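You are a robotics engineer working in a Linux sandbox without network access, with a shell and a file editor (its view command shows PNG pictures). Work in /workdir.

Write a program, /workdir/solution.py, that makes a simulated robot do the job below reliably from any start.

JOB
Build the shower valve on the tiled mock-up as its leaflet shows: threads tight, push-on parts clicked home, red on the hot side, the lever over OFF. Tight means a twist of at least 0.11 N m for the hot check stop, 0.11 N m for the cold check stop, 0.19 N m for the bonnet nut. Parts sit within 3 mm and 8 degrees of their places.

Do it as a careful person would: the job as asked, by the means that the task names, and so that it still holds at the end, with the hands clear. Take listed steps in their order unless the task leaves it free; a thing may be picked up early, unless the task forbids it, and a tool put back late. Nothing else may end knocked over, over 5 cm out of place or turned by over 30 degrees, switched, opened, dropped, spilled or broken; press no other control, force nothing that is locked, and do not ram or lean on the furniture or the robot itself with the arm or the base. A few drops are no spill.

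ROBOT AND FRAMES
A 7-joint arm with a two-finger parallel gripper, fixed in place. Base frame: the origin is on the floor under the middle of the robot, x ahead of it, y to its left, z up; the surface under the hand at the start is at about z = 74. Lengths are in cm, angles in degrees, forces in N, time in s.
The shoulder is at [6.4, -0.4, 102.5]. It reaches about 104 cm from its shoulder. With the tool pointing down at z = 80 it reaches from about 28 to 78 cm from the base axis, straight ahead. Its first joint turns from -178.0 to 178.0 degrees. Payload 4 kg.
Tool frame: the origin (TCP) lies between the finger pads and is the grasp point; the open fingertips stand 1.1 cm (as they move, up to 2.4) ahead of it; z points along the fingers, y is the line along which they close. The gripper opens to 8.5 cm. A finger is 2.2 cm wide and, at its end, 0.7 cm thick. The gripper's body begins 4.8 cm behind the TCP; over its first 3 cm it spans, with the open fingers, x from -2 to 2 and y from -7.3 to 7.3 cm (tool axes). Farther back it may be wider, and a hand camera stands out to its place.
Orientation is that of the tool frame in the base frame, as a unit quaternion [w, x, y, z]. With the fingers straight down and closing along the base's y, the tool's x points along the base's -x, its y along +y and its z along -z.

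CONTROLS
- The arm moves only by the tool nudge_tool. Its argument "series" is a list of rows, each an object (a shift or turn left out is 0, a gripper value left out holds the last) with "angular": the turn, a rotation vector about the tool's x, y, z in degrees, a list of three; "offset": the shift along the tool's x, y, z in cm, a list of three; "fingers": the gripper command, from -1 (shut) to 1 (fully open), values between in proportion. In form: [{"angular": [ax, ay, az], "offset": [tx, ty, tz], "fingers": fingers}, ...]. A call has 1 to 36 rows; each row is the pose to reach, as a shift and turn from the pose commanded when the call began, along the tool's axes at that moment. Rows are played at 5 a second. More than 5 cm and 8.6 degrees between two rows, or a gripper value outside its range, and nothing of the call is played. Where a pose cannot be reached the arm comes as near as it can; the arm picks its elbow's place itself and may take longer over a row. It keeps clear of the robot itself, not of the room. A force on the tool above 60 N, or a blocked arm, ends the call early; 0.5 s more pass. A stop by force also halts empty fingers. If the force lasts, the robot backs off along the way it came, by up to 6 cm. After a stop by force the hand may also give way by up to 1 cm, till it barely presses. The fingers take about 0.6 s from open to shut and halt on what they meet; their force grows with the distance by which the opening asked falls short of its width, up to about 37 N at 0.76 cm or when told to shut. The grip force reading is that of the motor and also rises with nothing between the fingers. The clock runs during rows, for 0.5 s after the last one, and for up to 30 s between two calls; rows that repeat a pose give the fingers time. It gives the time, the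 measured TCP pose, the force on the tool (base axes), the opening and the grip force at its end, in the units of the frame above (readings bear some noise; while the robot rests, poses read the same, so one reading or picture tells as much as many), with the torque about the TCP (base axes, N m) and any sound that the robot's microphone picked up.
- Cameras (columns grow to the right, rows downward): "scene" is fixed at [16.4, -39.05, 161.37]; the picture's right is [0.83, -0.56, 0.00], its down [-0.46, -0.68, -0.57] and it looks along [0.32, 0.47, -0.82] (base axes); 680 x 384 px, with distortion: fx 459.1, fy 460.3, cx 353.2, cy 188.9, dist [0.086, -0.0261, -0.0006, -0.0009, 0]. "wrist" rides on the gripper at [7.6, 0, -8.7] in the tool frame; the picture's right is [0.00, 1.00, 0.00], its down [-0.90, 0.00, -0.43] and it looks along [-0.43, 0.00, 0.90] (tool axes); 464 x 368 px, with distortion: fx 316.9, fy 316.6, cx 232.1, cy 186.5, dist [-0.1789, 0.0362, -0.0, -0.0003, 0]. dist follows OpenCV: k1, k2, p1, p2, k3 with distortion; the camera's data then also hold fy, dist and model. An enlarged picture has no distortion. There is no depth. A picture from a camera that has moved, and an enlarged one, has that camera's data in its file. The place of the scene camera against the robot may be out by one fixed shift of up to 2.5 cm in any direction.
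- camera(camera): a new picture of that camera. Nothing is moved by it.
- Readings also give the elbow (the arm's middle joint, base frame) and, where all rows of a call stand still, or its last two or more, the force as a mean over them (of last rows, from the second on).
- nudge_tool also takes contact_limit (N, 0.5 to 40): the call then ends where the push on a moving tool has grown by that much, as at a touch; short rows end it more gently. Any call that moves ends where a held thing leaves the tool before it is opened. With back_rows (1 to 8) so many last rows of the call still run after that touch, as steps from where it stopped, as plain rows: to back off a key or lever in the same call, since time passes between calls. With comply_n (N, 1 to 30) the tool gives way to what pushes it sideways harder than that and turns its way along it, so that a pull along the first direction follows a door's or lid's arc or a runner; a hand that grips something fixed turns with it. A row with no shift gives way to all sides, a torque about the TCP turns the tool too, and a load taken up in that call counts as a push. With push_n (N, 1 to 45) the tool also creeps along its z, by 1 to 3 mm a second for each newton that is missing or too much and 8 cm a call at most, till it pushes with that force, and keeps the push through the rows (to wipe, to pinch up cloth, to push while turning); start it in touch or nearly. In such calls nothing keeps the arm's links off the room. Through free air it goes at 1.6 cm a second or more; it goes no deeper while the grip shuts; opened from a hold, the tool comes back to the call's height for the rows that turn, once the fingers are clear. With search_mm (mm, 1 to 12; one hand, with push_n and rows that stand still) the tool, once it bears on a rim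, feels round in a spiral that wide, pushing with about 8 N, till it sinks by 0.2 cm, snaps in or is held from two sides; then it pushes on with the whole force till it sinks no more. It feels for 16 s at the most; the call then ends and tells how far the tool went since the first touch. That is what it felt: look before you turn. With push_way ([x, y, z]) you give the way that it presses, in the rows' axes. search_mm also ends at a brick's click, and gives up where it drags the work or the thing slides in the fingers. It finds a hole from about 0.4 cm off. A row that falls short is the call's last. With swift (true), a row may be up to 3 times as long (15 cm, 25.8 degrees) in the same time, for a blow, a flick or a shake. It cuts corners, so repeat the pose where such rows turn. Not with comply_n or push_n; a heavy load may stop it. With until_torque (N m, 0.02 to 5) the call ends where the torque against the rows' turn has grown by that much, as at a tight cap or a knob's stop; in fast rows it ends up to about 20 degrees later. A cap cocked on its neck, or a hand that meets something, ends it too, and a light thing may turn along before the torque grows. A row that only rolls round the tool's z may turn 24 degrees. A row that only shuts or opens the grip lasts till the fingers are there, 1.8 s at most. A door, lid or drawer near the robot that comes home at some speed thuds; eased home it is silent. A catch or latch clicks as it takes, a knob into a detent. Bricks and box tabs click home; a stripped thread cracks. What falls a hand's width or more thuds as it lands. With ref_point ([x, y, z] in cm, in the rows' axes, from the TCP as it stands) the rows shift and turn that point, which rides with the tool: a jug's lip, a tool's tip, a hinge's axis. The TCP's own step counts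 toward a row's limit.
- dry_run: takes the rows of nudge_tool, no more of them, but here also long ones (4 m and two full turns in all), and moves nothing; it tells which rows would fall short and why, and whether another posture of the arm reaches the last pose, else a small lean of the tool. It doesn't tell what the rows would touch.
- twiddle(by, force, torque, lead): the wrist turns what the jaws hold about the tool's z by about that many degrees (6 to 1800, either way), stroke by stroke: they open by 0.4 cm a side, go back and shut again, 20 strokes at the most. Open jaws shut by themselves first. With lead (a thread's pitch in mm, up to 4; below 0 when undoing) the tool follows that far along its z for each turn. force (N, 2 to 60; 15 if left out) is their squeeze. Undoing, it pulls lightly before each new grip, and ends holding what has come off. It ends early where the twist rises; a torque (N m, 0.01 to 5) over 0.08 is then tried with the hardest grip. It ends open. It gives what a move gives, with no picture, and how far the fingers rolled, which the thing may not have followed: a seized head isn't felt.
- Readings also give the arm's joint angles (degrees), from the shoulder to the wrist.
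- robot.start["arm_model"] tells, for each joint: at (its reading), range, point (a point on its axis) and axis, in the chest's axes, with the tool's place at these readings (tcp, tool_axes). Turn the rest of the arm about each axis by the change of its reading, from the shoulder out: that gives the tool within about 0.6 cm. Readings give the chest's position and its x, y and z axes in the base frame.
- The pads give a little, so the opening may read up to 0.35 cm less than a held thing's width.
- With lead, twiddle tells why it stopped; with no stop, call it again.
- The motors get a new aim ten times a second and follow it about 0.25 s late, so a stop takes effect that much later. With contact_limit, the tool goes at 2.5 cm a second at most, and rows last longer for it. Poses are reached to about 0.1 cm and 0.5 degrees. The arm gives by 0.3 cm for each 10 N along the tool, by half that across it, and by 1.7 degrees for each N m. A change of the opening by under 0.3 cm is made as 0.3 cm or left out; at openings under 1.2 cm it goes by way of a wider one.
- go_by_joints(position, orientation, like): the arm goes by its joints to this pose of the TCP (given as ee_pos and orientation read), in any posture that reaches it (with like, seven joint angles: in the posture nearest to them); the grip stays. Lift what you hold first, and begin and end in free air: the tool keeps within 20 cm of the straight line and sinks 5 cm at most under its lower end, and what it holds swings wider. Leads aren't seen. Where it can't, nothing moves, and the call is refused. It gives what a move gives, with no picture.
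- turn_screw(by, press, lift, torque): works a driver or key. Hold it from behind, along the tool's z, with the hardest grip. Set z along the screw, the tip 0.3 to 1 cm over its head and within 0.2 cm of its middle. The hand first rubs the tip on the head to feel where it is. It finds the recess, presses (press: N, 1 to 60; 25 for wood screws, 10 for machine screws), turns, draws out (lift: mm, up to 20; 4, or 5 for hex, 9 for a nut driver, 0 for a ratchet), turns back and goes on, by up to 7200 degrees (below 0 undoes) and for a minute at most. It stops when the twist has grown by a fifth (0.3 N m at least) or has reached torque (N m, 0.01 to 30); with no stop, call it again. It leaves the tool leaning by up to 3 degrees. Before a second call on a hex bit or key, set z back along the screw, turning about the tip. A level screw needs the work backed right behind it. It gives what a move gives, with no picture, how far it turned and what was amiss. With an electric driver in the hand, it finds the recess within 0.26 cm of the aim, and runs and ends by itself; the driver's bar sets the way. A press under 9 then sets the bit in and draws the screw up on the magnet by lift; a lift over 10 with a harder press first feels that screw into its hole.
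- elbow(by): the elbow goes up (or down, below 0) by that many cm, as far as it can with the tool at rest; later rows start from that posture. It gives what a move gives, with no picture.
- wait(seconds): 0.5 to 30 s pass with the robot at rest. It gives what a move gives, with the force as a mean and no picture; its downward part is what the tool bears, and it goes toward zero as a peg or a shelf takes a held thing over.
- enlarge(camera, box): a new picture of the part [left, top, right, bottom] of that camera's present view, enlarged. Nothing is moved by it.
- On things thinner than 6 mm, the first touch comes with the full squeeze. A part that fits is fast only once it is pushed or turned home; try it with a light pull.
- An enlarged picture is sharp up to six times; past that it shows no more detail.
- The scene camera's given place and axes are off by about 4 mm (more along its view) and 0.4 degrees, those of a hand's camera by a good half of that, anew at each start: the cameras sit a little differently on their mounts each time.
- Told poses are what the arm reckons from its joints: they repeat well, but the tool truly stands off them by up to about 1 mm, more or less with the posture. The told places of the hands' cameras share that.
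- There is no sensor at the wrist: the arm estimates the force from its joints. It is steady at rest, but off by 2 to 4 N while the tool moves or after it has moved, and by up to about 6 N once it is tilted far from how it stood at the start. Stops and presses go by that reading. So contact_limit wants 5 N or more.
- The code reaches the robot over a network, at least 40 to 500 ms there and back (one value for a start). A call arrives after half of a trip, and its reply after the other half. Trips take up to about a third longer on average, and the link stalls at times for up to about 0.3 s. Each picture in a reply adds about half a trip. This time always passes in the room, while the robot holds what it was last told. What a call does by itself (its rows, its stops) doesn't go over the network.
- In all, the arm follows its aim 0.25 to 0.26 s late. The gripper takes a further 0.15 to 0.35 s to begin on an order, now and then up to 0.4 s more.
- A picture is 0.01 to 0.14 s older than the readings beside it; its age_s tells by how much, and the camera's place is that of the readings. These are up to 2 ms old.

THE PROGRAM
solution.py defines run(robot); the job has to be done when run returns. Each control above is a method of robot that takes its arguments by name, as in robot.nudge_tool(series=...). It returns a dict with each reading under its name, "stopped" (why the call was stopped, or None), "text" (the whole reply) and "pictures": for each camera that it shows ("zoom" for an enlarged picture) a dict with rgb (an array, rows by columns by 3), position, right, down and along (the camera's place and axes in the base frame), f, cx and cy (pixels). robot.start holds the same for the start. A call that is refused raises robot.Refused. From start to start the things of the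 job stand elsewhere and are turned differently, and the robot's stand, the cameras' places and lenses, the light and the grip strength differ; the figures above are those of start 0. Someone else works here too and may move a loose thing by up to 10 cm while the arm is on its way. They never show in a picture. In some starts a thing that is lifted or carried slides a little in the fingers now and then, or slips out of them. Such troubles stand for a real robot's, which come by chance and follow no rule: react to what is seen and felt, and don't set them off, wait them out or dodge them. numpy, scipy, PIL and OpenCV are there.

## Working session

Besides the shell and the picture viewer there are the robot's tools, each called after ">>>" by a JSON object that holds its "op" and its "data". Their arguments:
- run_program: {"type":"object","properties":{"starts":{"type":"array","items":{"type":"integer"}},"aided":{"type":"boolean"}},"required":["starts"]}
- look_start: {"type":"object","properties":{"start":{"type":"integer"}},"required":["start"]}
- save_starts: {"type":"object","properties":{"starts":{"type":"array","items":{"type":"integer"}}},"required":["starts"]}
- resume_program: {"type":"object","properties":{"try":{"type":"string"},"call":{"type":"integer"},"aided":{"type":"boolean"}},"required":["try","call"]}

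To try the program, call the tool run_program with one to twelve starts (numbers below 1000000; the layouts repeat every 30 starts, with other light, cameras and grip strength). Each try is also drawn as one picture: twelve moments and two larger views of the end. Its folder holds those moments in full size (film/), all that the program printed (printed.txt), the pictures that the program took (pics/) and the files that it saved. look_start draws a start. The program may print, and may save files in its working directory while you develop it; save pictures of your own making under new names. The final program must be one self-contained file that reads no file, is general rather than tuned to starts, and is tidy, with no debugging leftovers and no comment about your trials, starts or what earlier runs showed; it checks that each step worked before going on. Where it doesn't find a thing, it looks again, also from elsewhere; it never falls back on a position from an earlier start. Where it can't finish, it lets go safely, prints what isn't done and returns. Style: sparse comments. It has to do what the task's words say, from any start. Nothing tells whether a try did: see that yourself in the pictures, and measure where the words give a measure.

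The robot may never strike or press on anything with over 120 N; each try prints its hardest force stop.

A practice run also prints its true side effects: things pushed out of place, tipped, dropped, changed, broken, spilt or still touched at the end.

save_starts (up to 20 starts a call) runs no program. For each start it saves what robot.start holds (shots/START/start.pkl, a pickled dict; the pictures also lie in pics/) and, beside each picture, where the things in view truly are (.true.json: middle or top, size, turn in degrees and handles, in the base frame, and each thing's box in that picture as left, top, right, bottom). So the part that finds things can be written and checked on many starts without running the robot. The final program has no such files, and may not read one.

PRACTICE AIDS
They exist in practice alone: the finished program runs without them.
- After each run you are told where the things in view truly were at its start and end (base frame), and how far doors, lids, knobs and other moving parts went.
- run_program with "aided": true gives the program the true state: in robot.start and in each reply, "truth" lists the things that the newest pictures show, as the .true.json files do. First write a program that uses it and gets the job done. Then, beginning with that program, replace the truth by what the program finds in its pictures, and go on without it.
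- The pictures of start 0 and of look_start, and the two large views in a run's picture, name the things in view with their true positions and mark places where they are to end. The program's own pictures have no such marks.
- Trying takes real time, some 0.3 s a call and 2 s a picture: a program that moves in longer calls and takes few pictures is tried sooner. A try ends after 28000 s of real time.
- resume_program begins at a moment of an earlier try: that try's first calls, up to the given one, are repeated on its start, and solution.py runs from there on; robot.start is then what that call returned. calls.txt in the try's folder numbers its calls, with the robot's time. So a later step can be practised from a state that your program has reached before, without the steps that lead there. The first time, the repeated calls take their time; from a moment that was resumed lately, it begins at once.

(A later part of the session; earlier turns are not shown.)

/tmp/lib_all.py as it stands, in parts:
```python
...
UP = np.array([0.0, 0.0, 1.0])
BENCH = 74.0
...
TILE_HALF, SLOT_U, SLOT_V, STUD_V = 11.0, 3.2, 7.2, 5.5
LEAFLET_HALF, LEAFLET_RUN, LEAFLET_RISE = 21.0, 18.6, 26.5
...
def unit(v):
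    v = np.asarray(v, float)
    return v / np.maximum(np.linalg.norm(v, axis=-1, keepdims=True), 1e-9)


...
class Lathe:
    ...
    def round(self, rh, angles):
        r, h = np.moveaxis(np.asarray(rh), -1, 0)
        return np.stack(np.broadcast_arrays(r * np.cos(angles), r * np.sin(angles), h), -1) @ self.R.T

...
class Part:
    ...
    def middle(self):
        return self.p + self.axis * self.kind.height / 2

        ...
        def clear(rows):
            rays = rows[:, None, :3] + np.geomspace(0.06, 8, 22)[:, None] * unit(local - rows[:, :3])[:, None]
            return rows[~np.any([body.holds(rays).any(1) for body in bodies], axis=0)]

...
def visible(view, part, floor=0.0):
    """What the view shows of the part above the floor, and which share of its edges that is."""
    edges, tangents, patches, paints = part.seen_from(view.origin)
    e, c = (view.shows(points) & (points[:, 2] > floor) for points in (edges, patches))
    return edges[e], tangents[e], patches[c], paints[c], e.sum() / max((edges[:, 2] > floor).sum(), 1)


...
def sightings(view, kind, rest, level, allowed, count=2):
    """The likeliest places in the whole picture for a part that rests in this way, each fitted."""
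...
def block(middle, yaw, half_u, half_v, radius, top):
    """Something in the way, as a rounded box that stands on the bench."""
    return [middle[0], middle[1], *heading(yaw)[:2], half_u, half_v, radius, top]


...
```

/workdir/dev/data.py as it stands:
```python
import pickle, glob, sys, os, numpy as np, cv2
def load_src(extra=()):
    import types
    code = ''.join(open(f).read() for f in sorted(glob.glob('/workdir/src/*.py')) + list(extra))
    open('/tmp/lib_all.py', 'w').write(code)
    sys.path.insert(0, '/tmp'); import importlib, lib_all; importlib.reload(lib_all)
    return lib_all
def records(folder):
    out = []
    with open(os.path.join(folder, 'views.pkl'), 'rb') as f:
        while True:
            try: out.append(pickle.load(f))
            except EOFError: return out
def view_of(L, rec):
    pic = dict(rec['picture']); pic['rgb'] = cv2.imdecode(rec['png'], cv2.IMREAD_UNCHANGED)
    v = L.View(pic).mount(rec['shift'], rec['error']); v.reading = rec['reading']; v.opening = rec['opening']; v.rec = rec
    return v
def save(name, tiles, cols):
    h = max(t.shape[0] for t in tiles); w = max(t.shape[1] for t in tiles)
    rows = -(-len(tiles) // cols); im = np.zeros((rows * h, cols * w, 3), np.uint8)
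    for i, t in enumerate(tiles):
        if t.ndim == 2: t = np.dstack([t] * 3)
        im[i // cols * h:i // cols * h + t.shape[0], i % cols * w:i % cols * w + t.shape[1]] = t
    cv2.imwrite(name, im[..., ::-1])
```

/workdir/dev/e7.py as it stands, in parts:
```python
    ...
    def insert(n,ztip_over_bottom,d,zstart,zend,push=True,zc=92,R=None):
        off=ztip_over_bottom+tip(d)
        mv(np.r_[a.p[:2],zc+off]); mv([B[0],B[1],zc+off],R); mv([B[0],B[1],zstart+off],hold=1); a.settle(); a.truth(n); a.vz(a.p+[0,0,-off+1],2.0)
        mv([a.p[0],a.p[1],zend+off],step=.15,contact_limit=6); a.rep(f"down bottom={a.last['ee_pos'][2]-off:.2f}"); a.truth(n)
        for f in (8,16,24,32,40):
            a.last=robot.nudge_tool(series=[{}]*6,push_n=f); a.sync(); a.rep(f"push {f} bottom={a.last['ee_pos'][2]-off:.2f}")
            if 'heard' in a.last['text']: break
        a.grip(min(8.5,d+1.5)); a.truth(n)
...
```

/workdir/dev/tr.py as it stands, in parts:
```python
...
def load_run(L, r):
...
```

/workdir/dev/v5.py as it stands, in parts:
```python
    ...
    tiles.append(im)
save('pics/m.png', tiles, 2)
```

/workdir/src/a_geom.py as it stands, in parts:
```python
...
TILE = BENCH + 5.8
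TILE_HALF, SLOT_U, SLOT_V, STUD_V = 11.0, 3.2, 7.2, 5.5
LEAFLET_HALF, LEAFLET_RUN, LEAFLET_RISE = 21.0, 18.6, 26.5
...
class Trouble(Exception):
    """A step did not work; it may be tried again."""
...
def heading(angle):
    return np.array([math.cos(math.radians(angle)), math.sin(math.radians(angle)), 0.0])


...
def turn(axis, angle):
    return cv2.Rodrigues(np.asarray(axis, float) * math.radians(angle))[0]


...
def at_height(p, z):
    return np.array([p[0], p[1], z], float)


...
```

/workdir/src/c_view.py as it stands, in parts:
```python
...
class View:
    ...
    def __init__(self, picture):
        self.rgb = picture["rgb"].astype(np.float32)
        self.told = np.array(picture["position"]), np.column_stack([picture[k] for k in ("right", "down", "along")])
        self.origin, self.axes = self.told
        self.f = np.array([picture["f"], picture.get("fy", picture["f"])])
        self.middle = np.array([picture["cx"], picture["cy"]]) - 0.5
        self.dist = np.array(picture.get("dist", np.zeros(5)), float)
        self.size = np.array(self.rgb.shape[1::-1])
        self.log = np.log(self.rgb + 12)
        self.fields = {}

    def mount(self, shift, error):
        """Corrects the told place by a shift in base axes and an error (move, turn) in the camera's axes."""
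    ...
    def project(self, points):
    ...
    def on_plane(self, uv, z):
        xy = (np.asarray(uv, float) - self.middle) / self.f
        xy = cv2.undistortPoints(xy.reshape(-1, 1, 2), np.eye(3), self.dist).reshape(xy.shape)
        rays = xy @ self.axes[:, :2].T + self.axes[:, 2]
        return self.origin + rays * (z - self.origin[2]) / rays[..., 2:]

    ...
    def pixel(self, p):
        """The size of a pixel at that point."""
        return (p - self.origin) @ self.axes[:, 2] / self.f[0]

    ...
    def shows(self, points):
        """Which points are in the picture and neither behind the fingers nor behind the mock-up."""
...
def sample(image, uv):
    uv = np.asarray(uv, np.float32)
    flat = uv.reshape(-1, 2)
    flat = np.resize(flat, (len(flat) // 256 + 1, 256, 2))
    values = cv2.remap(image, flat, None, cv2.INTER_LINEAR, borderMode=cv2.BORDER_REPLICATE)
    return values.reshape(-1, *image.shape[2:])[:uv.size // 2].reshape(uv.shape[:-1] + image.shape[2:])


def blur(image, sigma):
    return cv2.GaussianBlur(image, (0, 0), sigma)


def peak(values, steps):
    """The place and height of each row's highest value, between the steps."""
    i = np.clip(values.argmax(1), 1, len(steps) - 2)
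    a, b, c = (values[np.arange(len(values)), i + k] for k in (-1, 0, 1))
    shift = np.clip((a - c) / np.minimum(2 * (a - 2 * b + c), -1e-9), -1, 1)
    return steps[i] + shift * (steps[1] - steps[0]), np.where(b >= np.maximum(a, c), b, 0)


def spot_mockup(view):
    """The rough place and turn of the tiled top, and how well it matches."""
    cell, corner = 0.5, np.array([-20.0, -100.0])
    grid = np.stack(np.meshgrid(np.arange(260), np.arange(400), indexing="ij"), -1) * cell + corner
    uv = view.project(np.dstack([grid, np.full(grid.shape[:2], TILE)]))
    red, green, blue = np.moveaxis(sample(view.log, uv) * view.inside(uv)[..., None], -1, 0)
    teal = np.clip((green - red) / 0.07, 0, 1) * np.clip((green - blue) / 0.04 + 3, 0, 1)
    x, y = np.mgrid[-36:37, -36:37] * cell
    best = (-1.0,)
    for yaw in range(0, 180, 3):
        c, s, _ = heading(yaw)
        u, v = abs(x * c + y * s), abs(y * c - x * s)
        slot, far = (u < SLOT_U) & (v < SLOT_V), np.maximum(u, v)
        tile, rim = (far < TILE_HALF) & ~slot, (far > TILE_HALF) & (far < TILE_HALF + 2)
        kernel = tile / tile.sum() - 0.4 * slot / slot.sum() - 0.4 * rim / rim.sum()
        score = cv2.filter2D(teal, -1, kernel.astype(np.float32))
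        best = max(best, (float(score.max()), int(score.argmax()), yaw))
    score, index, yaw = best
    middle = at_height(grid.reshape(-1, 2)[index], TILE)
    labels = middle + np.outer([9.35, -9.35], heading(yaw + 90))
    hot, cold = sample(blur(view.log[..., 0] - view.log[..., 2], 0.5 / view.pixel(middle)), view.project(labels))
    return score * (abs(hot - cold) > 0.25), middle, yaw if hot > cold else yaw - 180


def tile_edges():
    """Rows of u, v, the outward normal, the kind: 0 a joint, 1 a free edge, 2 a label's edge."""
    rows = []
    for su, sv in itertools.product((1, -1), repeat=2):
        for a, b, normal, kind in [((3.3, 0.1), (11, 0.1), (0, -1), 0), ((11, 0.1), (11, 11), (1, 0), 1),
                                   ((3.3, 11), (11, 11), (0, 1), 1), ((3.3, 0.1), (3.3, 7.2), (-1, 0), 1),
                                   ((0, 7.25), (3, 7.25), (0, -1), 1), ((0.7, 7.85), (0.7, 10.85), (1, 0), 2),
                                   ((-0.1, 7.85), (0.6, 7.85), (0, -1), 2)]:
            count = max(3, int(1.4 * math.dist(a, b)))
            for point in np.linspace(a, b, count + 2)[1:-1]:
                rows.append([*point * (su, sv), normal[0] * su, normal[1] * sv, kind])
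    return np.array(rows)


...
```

```bash
cd /workdir; python3 - <<'EOF'
s = open('src/c_view.py').read()
i = s.index('def tile_edges'); s = s[:i]
s += '''def find_label(view, middle, yaw, side):
    """Where the HOT (side 1) or the COLD (side -1) label lies in the picture; None if it is not seen whole."""
    u, v = heading(yaw), heading(yaw + 90)
    place = at_height(middle + side * LABEL_V * v, TILE + 0.03)
    steps = np.arange(-70, 71) * 0.05
    grid = place + steps[:, None, None] * u + steps[:, None] * v
    ink = sample(view.rgb[..., 1 - side] - view.rgb[..., 1], view.project(grid))
    inside, around = (cv2.boxFilter(ink, -1, size) for size in ((61, 29), (65, 45)))
    i, j = np.add(np.unravel_index((inside - around)[35:-35, 25:-25].argmax(), (71, 91)), (35, 25))
    place = grid[i, j]
    if not view.shows(place + np.array([a * u + b * v for a in (-1.2, 1.2) for b in (-2, 2)])).all():
        return None
    ink, steps = blur(view.rgb[..., 1 - side] - view.rgb[..., 1], 0.8), np.linspace(-0.4, 0.4, 41)
    for across, along, half, length in [(u, v, 0.7, 1.2), (v, u, 1.5, 0.45)] * 2:
        line = place + np.linspace(-length, length, 15)[:, None] * along
        sides = np.array([sample(ink, view.project(line + s * (half + steps[:, None, None]) * across)).mean(1) for s in (1, -1)])
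        offsets, falls = peak(-np.gradient(ndimage.gaussian_filter1d(sides, 25 * view.pixel(place)), axis=1), steps)
        if falls.min() <= 0 or abs(offsets.mean()) > 0.12 or np.ptp(sides, axis=1).min() < 25:
            return None
        place = place + across * (offsets[0] - offsets[1]) / 2
    return view.project(place)


def fit_mockup(views, middle, yaw):
    """Fits the mock-up's place and the hand camera's mounting error to the labels as seen from several sides."""
    shift = np.median([v.mount(np.zeros(3), np.zeros(6)).tool[0] - v.reading for v in views], axis=0)

    def misfit(x, found):
        rows = [(view.mount(shift, x[3:]).on_plane(uv, TILE + 0.03) - side * LABEL_V * heading(x[2] + 90))[:2] - x[:2]
                for view, side, uv in found]
        return np.concatenate(rows + [x[3:] * 0.1])

    x = np.r_[middle[:2], yaw, np.zeros(6)]
    for scale in (0.3, 0.1):
        found = [(view, side, find_label(view.mount(shift, x[3:]), x, x[2], side)) for view in views for side in (1, -1)]
        found = [row for row in found if row[2] is not None]
        fit = least_squares(misfit, x, args=(found,), loss="cauchy", f_scale=scale)
        x = fit.x
    print("DBG fit", x.round(2), len(found), np.sqrt(np.mean(fit.fun[:-6] ** 2)).round(3))
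    if (abs(fit.fun[:-6]) < 0.1).sum() < 14:
        raise Trouble("the labels do not fit their pictures")
    return at_height(x, TILE), x[2], shift, x[3:]
'''
s = s.replace("place = at_height(middle + side * LABEL_V * v, TILE + 0.03)", "place = at_height(middle, TILE + 0.03) + side * LABEL_V * v")
s = s.replace("np.outer([9.35, -9.35], heading", "np.outer([LABEL_V, -LABEL_V], heading")
s = s.replace('''        self.fields = {}
''', '''        self.fields = {}
        self.mockup = np.array([block(np.zeros(2), 0, 0, 0, 0, 0)])
''')
open('src/c_view.py', 'w').write(s)
s = open('src/a_geom.py').read()
s = s.replace("TILE_HALF, SLOT_U, SLOT_V, STUD_V = 11.0, 3.2, 7.2, 5.5", "TILE_HALF, SLOT_U, SLOT_V, STUD_V, LABEL_V = 11.0, 3.2, 7.2, 5.5, 9.3")
open('src/a_geom.py', 'w').write(s)
EOF
cat > dev/v8.py <<'EOF'
import sys, time; sys.path.insert(0,'/workdir/dev')
from tr import *
L = load_src()
np.set_printoptions(precision=3, suppress=True, linewidth=200)
for r in sorted(glob.glob('runs/011_*') + glob.glob('runs/012_*')):
    views, truth, mid, yaw = load_run(L, r)
    sc, mid, yaw = L.spot_mockup(views[0].mount(np.zeros(3), np.zeros(6)))
    out = L.fit_mockup([v for v in views if v.tag in ('', 'calib', 'survey')], mid, yaw)
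    pickle.dump(out, open(r + '/mock.pkl', 'wb'))
EOF
python3 dev/v8.py
cat > dev/v9.py <<'EOF'
import sys, time; sys.path.insert(0,'/workdir/dev')
from tr import *
L = load_src()
np.set_printoptions(precision=2, suppress=True, linewidth=200)
runs = sorted(glob.glob('runs/011_*') + glob.glob('runs/012_*'))[int(sys.argv[1])::2]
rows = []
for r in runs:
    views, truth, mid, yaw = load_run(L, r); t0 = time.time()
    F = L.turn(L.UP, yaw)
    def allowed(g):
        u, v, _ = np.moveaxis((g - mid) @ F, -1, 0)
        return (np.maximum(abs(u), abs(v)) > 11.5) & (v < 42) & ((u < 20) | (abs(v) > 18))
    for i, v in enumerate(views):
        if v.tag == 'survey':
            for n, tp in truth.items():
                k = tp.kind; vis = L.visible(v, tp)[-1]; hit = False
                for rank, f in enumerate(L.sightings(v, k, k.rests[0], 74, allowed)):
                    d = np.linalg.norm(f.hull - tp.hull, axis=1).mean() if k.keyed else np.linalg.norm(f.middle - tp.middle) + np.linalg.norm(f.axis - tp.axis) * .5
                    rows.append((r, i, k.name, vis, rank, f.score, f.dense, d, f.middle)); hit |= d < .6
                if not hit: rows.append((r, i, k.name, vis, -1, 0, 0, 0, tp.middle))
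    print(r, round(time.time() - t0))
pickle.dump(rows, open(f'/tmp/rows{sys.argv[1]}.pkl', 'wb'))
EOF
cat > dev/v10.py <<'EOF'
import pickle, numpy as np
np.set_printoptions(precision=2, suppress=True, linewidth=200)
rows = sum((pickle.load(open(f'/tmp/rows{i}.pkl', 'rb')) for i in (0, 1)), [])
for n in sorted({r[2] for r in rows}):
    R = [r for r in rows if r[2] == n]
    T = [r for r in R if r[4] >= 0 and r[7] < .6 and r[3] > .9]; Fa = [r for r in R if r[4] >= 0 and r[7] >= .6]
    best = [max([r[5] for r in R if r[0] == run and r[4] >= 0 and r[7] < .6], default=0) for run in sorted({r[0] for r in R})]
    print(n.ljust(17), 'true', np.percentile([r[5] for r in T], [0, 10, 50]), 'dense', np.min([r[6] for r in T]).round(2), 'best', np.min(best).round(2), 'missed', sum(r[4] < 0 and r[3] > .9 for r in R), '/', len(T), 'false', len(Fa), [(round(r[5], 2), round(r[7], 1)) for r in sorted(Fa, key=lambda r: -r[5])[:4]].__repr__().replace('np.float64', ''))
EOF
export OMP_NUM_THREADS=1 OPENBLAS_NUM_THREADS=1; python3 dev/v9.py 0 & sleep 2; python3 dev/v9.py 1; wait; python3 dev/v10.py
```

```text
DBG fit [59.97  7.97 -0.02  0.08  0.    0.07  0.    0.09 -0.14] 14 0.02
DBG fit [60.   -7.04 -0.04  0.12  0.07  0.45  0.07  0.06 -0.2 ] 14 0.019
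DBG fit [59.95 -2.    0.01  0.06 -0.11  0.01 -0.24  0.06 -0.23] 14 0.031
DBG fit [64.99  2.95 -0.04 -0.1   0.07  0.18 -0.27  0.05  0.06] 14 0.016
DBG fit [ 44.6  -47.36 -44.95   0.09   0.04  -0.04   0.02   0.07   0.01] 15 0.016
DBG fit [60.01  7.98  0.01  0.21 -0.04 -0.3  -0.27 -0.17 -0.24] 15 0.024
DBG fit [64.94  2.99  0.02 -0.01  0.02  0.03  0.02  0.08 -0.02] 15 0.017
DBG fit [ 51.6  -40.3  -45.01   0.11   0.    -0.18   0.09   0.05   0.09] 16 0.017
DBG fit [60.04 -1.98 -0.02  0.21 -0.32  0.67  0.17 -0.01 -0.1 ] 15 0.036
DBG fit [ 55.09 -36.75 -45.03   0.04  -0.01   0.09  -0.17   0.15   0.14] 14 0.022
runs/011_start0 26
runs/012_start1 28
runs/012_start3 43
runs/012_start5 29
runs/012_start7 27
runs/011_start11 27
runs/012_start2 36
runs/012_start4 35
runs/012_start6 36
runs/012_start8 28
bonnet nut        true [0.75 0.8  0.85] dense 0.68 best 0.77 missed 0 / 25 false 54 [(0.45, (1.3)), (0.38, (1.3)), (0.35, (1.4)), (0.33, (1.6))]
chrome sleeve     true [0.34 0.39 0.57] dense 0.56 best 0.44 missed 0 / 20 false 97 [(0.68, (55.1)), (0.66, (44.0)), (0.66, (69.8)), (0.6, (41.6))]
cold check stop   true [0.7  0.77 0.82] dense 0.95 best 0.8 missed 0 / 25 false 75 [(0.71, (55.8)), (0.65, (55.6)), (0.62, (25.4)), (0.61, (34.5))]
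handle spline     true [0.41 0.56 0.6 ] dense 0.47 best 0.0 missed 9 / 14 false 104 [(0.84, (1.1)), (0.83, (1.1)), (0.79, (1.1)), (0.78, (1.1))]
hot check stop    true [0.71 0.76 0.82] dense 0.91 best 0.8 missed 0 / 24 false 83 [(0.61, (69.5)), (0.5, (33.7)), (0.5, (54.5)), (0.49, (69.4))]
index cap         true [0.85 0.87 0.91] dense 0.85 best 0.9 missed 1 / 25 false 93 [(0.73, (31.8)), ((0.65), (20.0)), (0.64, (38.6)), (0.61, (31.7))]
lever             true [0.39 0.4  0.52] dense 0.47 best 0.0 missed 1 / 12 false 104 [(0.42, (4.9)), (0.38, (0.6)), (0.38, (38.6)), (0.38, (61.1))]
mixer cartridge   true [0.47 0.59 0.65] dense 0.34 best 0.64 missed 0 / 22 false 82 [(0.37, (5.1)), (0.35, (6.4)), (0.34, (5.0)), (0.33, (5.2))]
scald limit ring  true [0.7  0.73 0.82] dense 0.6 best 0.71 missed 0 / 23 false 80 [(0.25, (29.9)), (0.25, (19.9)), (0.24, (40.5)), ((0.24), (1.2))]
trim plate        true [0.25 0.28 0.35] dense 0.18 best 0.26 missed 1 / 23 false 79 [(0.2, (41.5)), (0.19, (40.8)), ((0.19), (42.1)), (0.17, (40.2))]
```

```bash
cd /workdir; cat > dev/v11.py <<'EOF'
import sys, time; sys.path.insert(0,'/workdir/dev')
from tr import *
L = load_src()
rows = sum((pickle.load(open(f'/tmp/rows{i}.pkl', 'rb')) for i in (0, 1)), [])
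tiles = []; cache = {}
def crop(r, txt, size=45):
    if r[0] not in cache: cache.clear(); cache[r[0]] = load_run(L, r[0])
    v = cache[r[0]][0][r[1]]; x, y = v.project(r[8]).astype(int)
    im = cv2.resize(cv2.getRectSubPix(v.rgb.astype(np.uint8), (2 * size, 2 * size), (float(x), float(y))), (200, 200), interpolation=cv2.INTER_CUBIC)
    cv2.putText(im, txt, (2, 14), 0, .45, (255, 255, 0)); return im
for n, k in (('chrome sleeve', 8), ('lever', 4), ('index cap', 2), ('cold check stop', 2)):
    for r in sorted([r for r in rows if r[2] == n and r[4] >= 0 and r[7] >= .6], key=lambda r: -r[5])[:k]: tiles.append(crop(r, f'F {n[:6]} {r[5]:.2f} {r[0][-2:]}'))
for r in [r for r in rows if r[2] in ('lever', 'trim plate', 'index cap') and r[4] < 0 and r[3] > .8][:4]: tiles.append(crop(r, f'M {r[2]} {r[0][-2:]}', 70))
for r in sorted([r for r in rows if r[2] == 'chrome sleeve' and r[4] >= 0 and r[7] < .6 and r[3] > .9], key=lambda r: r[5])[:4]: tiles.append(crop(r, f'T {r[5]:.2f}'))
save('pics/m.png', tiles, 8)
EOF
python3 dev/v11.py
```

```text
(no output)
```

View /workdir/pics/m.png

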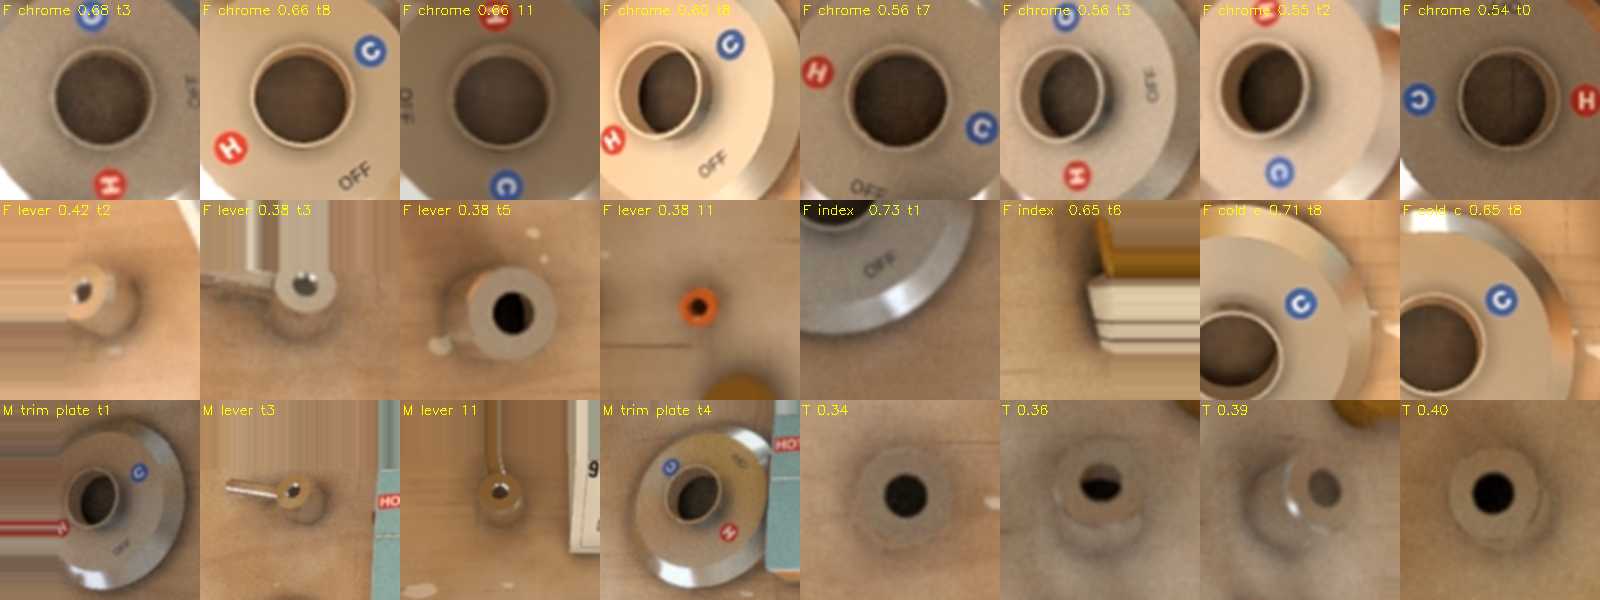

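```bash
cd /workdir; python3 - <<'EOF'
import pickle
for s in range(20): print(s, pickle.load(open(f'shots/{s}/start.pkl','rb'))['joint angles'], end='; ')
EOF
grep -h -B1 -A3 "twiddle" dev/lib0.py dev/e[4-7].py | head -70; grep -h -i "twid\|snap\|heard" runs/00[6-9]_start0/printed.txt runs/010_start0/printed.txt | cut -c1-420 | head -12
```

```text
0 [45.2, 18.8, -1.2, 87.2, 0.4, 74.0, 133.5]; 1 [13.4, 20.9, 31.9, 84.3, -11.2, 78.0, -160.9]; 2 [-15.7, 13.8, 29.9, 79.1, -6.8, 88.8, -135.1]; 3 [-13.5, 27.2, 31.9, 75.6, -14.2, 80.9, -135.3]; 4 [-17.9, 26.6, 29.8, 71.1, -12.9, 85.5, -134.0]; 5 [-15.7, 27.1, 30.8, 74.5, -13.6, 82.0, -134.4]; 6 [-29.2, 25.9, 17.4, 69.7, -7.5, 85.5, -134.5]; 7 [22.4, 26.5, -18.4, 69.5, 8.1, 85.1, 140.4]; 8 [-52.5, 15.1, 4.4, 80.2, -1.1, 84.8, -123.0]; 9 [-31.5, 20.8, 12.3, 85.7, -4.5, 73.9, -135.8]; 10 [43.5, 15.9, -3.1, 90.5, 0.9, 73.7, 133.3]; 11 [121.4, -43.1, 79.7, 96.3, 42.4, 92.3, 136.6]; 12 [-20.4, 14.0, 28.4, 79.2, -6.6, 88.4, -131.8]; 13 [32.5, 13.4, -6.1, 78.2, 1.4, 88.4, 141.5]; 14 [4.0, 12.2, 19.8, 86.0, -4.2, 82.4, -164.0]; 15 [-25.7, 24.5, -68.2, 81.9, 22.7, 88.6, 138.9]; 16 [41.4, 26.2, -2.2, 78.9, 1.0, 74.8, 136.4]; 17 [-9.7, 28.5, 35.7, 76.9, -16.4, 79.7, -135.0]; 18 [-29.3, 16.3, 14.6, 94.8, -4.3, 69.4, -135.0]; 19 [-4.2, 12.5, 25.0, 81.0, -5.3, 87.7, -151.0];     for t in (.15,.2,.3):
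        a.last=robot.twiddle(by=1500,lead=1.5,torque=t); a.rep(f'tw {t}'); a.truth(n)
    a.sync(); a.up(92)
    # leaflet details and the far end of the spline
    R=down(175,-25); a.go([62,0,100],R)
--
    for t in (.25,.25):
        a.last=robot.twiddle(by=1500,lead=1.5,torque=t); a.rep(f'tw {t}'); a.truth(n,'mixer cartridge')
        if a.last['stopped']: break
    a.sync(); a.up(94); a.vz(B+[0,0,3],2.2)
    n='scald limit ring'; a.pick([65.2,-5.6],2.1,74.6,-90,92); a.up(93); a.move(R=down(0)); insert(n,.6,2.1,88,80,zc=93); a.up(94); a.vz(B+[0,0,3],2.2)
--
    for t in (.25,.25):
        a.last=robot.twiddle(by=1500,lead=1.5,torque=t); a.rep(f'tw {t}'); a.truth(n,'mixer cartridge')
        if a.last['stopped']: break
    a.sync(); look()
    n='scald limit ring'; a.pick([65.2,-5.6],2.1,74.6,-90,92); insert(n,.6,2.1,87,80,zc=88.5,R=down(0)); look()
push 24 bottom=78.05 t 55.2 p [59.99, 7.97, 83.62] F [-7.0, -0.9, 15.8] Tz 0.05 w 3.5 37.0 j7 -8.0 ['heard: snap']
```

```bash
cd /workdir; cat >> src/cc_find.py <<'EOF'


def find_leaflet(views, middle, yaw):
    """The middle of the leaflet's lower edge and the way it leans back; None if it is not seen."""
    slope = unit([LEAFLET_RUN, 0, LEAFLET_RISE])
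    foot = [((0.2, v, 0.3), (-0.6, v, 0)) for v in np.linspace(-20, 20, 30)]
    sides = [(s * slope + (0, side * (LEAFLET_HALF - 0.4), 0), s * slope + (0, side * (LEAFLET_HALF + 0.6), 0))
             for s in np.linspace(1, 10, 10) for side in (1, -1)]
    pairs = np.array(foot + sides)
    u, v = np.meshgrid(np.arange(TILE_HALF, 28, 0.3), np.arange(-10, 14, 0.5))
    places = at_height(middle, BENCH) + np.outer(u, heading(yaw)) + np.outer(v, heading(yaw + 90))
    best = (0.0, None)
    for turned in yaw + np.arange(-8, 8.1, 1.5):
        points = places[:, None, None] + pairs @ turn(UP, turned).T
        steps = []
        for view in views:
            uv = view.project(points)
            blue = sample(view.log[..., 2], uv)
            steps.append(np.clip(blue[..., 0] - blue[..., 1], 0, 0.3) * view.inside(uv).all(-1))
        scores = np.max(steps, axis=0).mean(1)
        if scores.max() > max(best[0], 0.15):
            best = scores.max(), (places[scores.argmax()], turned)
    print("DBG leaflet", round(float(best[0]), 2), best[1] and (best[1][0] + heading(best[1][1]) * 9.65).round(1), best[1] and round(best[1][1] - 90, 1))
    return best[1]
EOF
cat > dev/v12.py <<'EOF'
import sys, time; sys.path.insert(0,'/workdir/dev')
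from tr import *
L = load_src()
for r in sorted(glob.glob('runs/011_*') + glob.glob('runs/012_*')):
    views, truth, mid, yaw = load_run(L, r); t0 = time.time()
    th = [t for v in views for t in v.rec['truth'] or [] if 'leaflet' in t['name']]
    print(r, th and (th[0]['centre'], th[0]['yaw']), end=' ')
    L.find_leaflet([v for v in views if v.tag == 'survey'], mid, yaw)
print(time.time() - t0)
EOF
python3 dev/v12.py
```

```text
runs/011_start0 ([88.9, 8.0, 87.3], -90.0) DBG leaflet 0.29 [89.   7.9 74. ] -90.5
runs/011_start11 ([88.9, -7.0, 87.3], -90.0) DBG leaflet 0.29 [89.3 -7.6 74. ] -90.5
runs/012_start1 ([83.4, -0.2, 87.3], -86.0) DBG leaflet 0.3 [83.3 -0.3 74. ] -86.0
runs/012_start2 ([90.7, -1.1, 87.3], -90.0) DBG leaflet 0.3 [91.  -1.6 74. ] -90.5
runs/012_start3 ([62.8, -68.4, 87.3], -133.0) DBG leaflet 0.3 [ 62.9 -68.9  74. ] -134.0
runs/012_start4 ([87.9, -3.8, 87.3], -89.0) DBG leaflet 0.22 [88.5 -1.3 74. ] -89.0
runs/012_start5 ([91.3, 11.2, 87.3], -88.0) DBG leaflet 0.3 [91.3 11.2 74. ] -89.0
runs/012_start6 ([71.1, -56.0, 87.3], -136.0) DBG leaflet 0.3 [ 70.9 -56.2  74. ] -135.5
runs/012_start7 ([88.9, -2.0, 87.3], -90.0) DBG leaflet 0.29 [89.1 -2.1 74. ] -90.5
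runs/012_start8 ([75.6, -57.2, 87.3], -135.0) DBG leaflet 0.27 [ 75.6 -57.4  74. ] -135.5
2.8145248889923096
```

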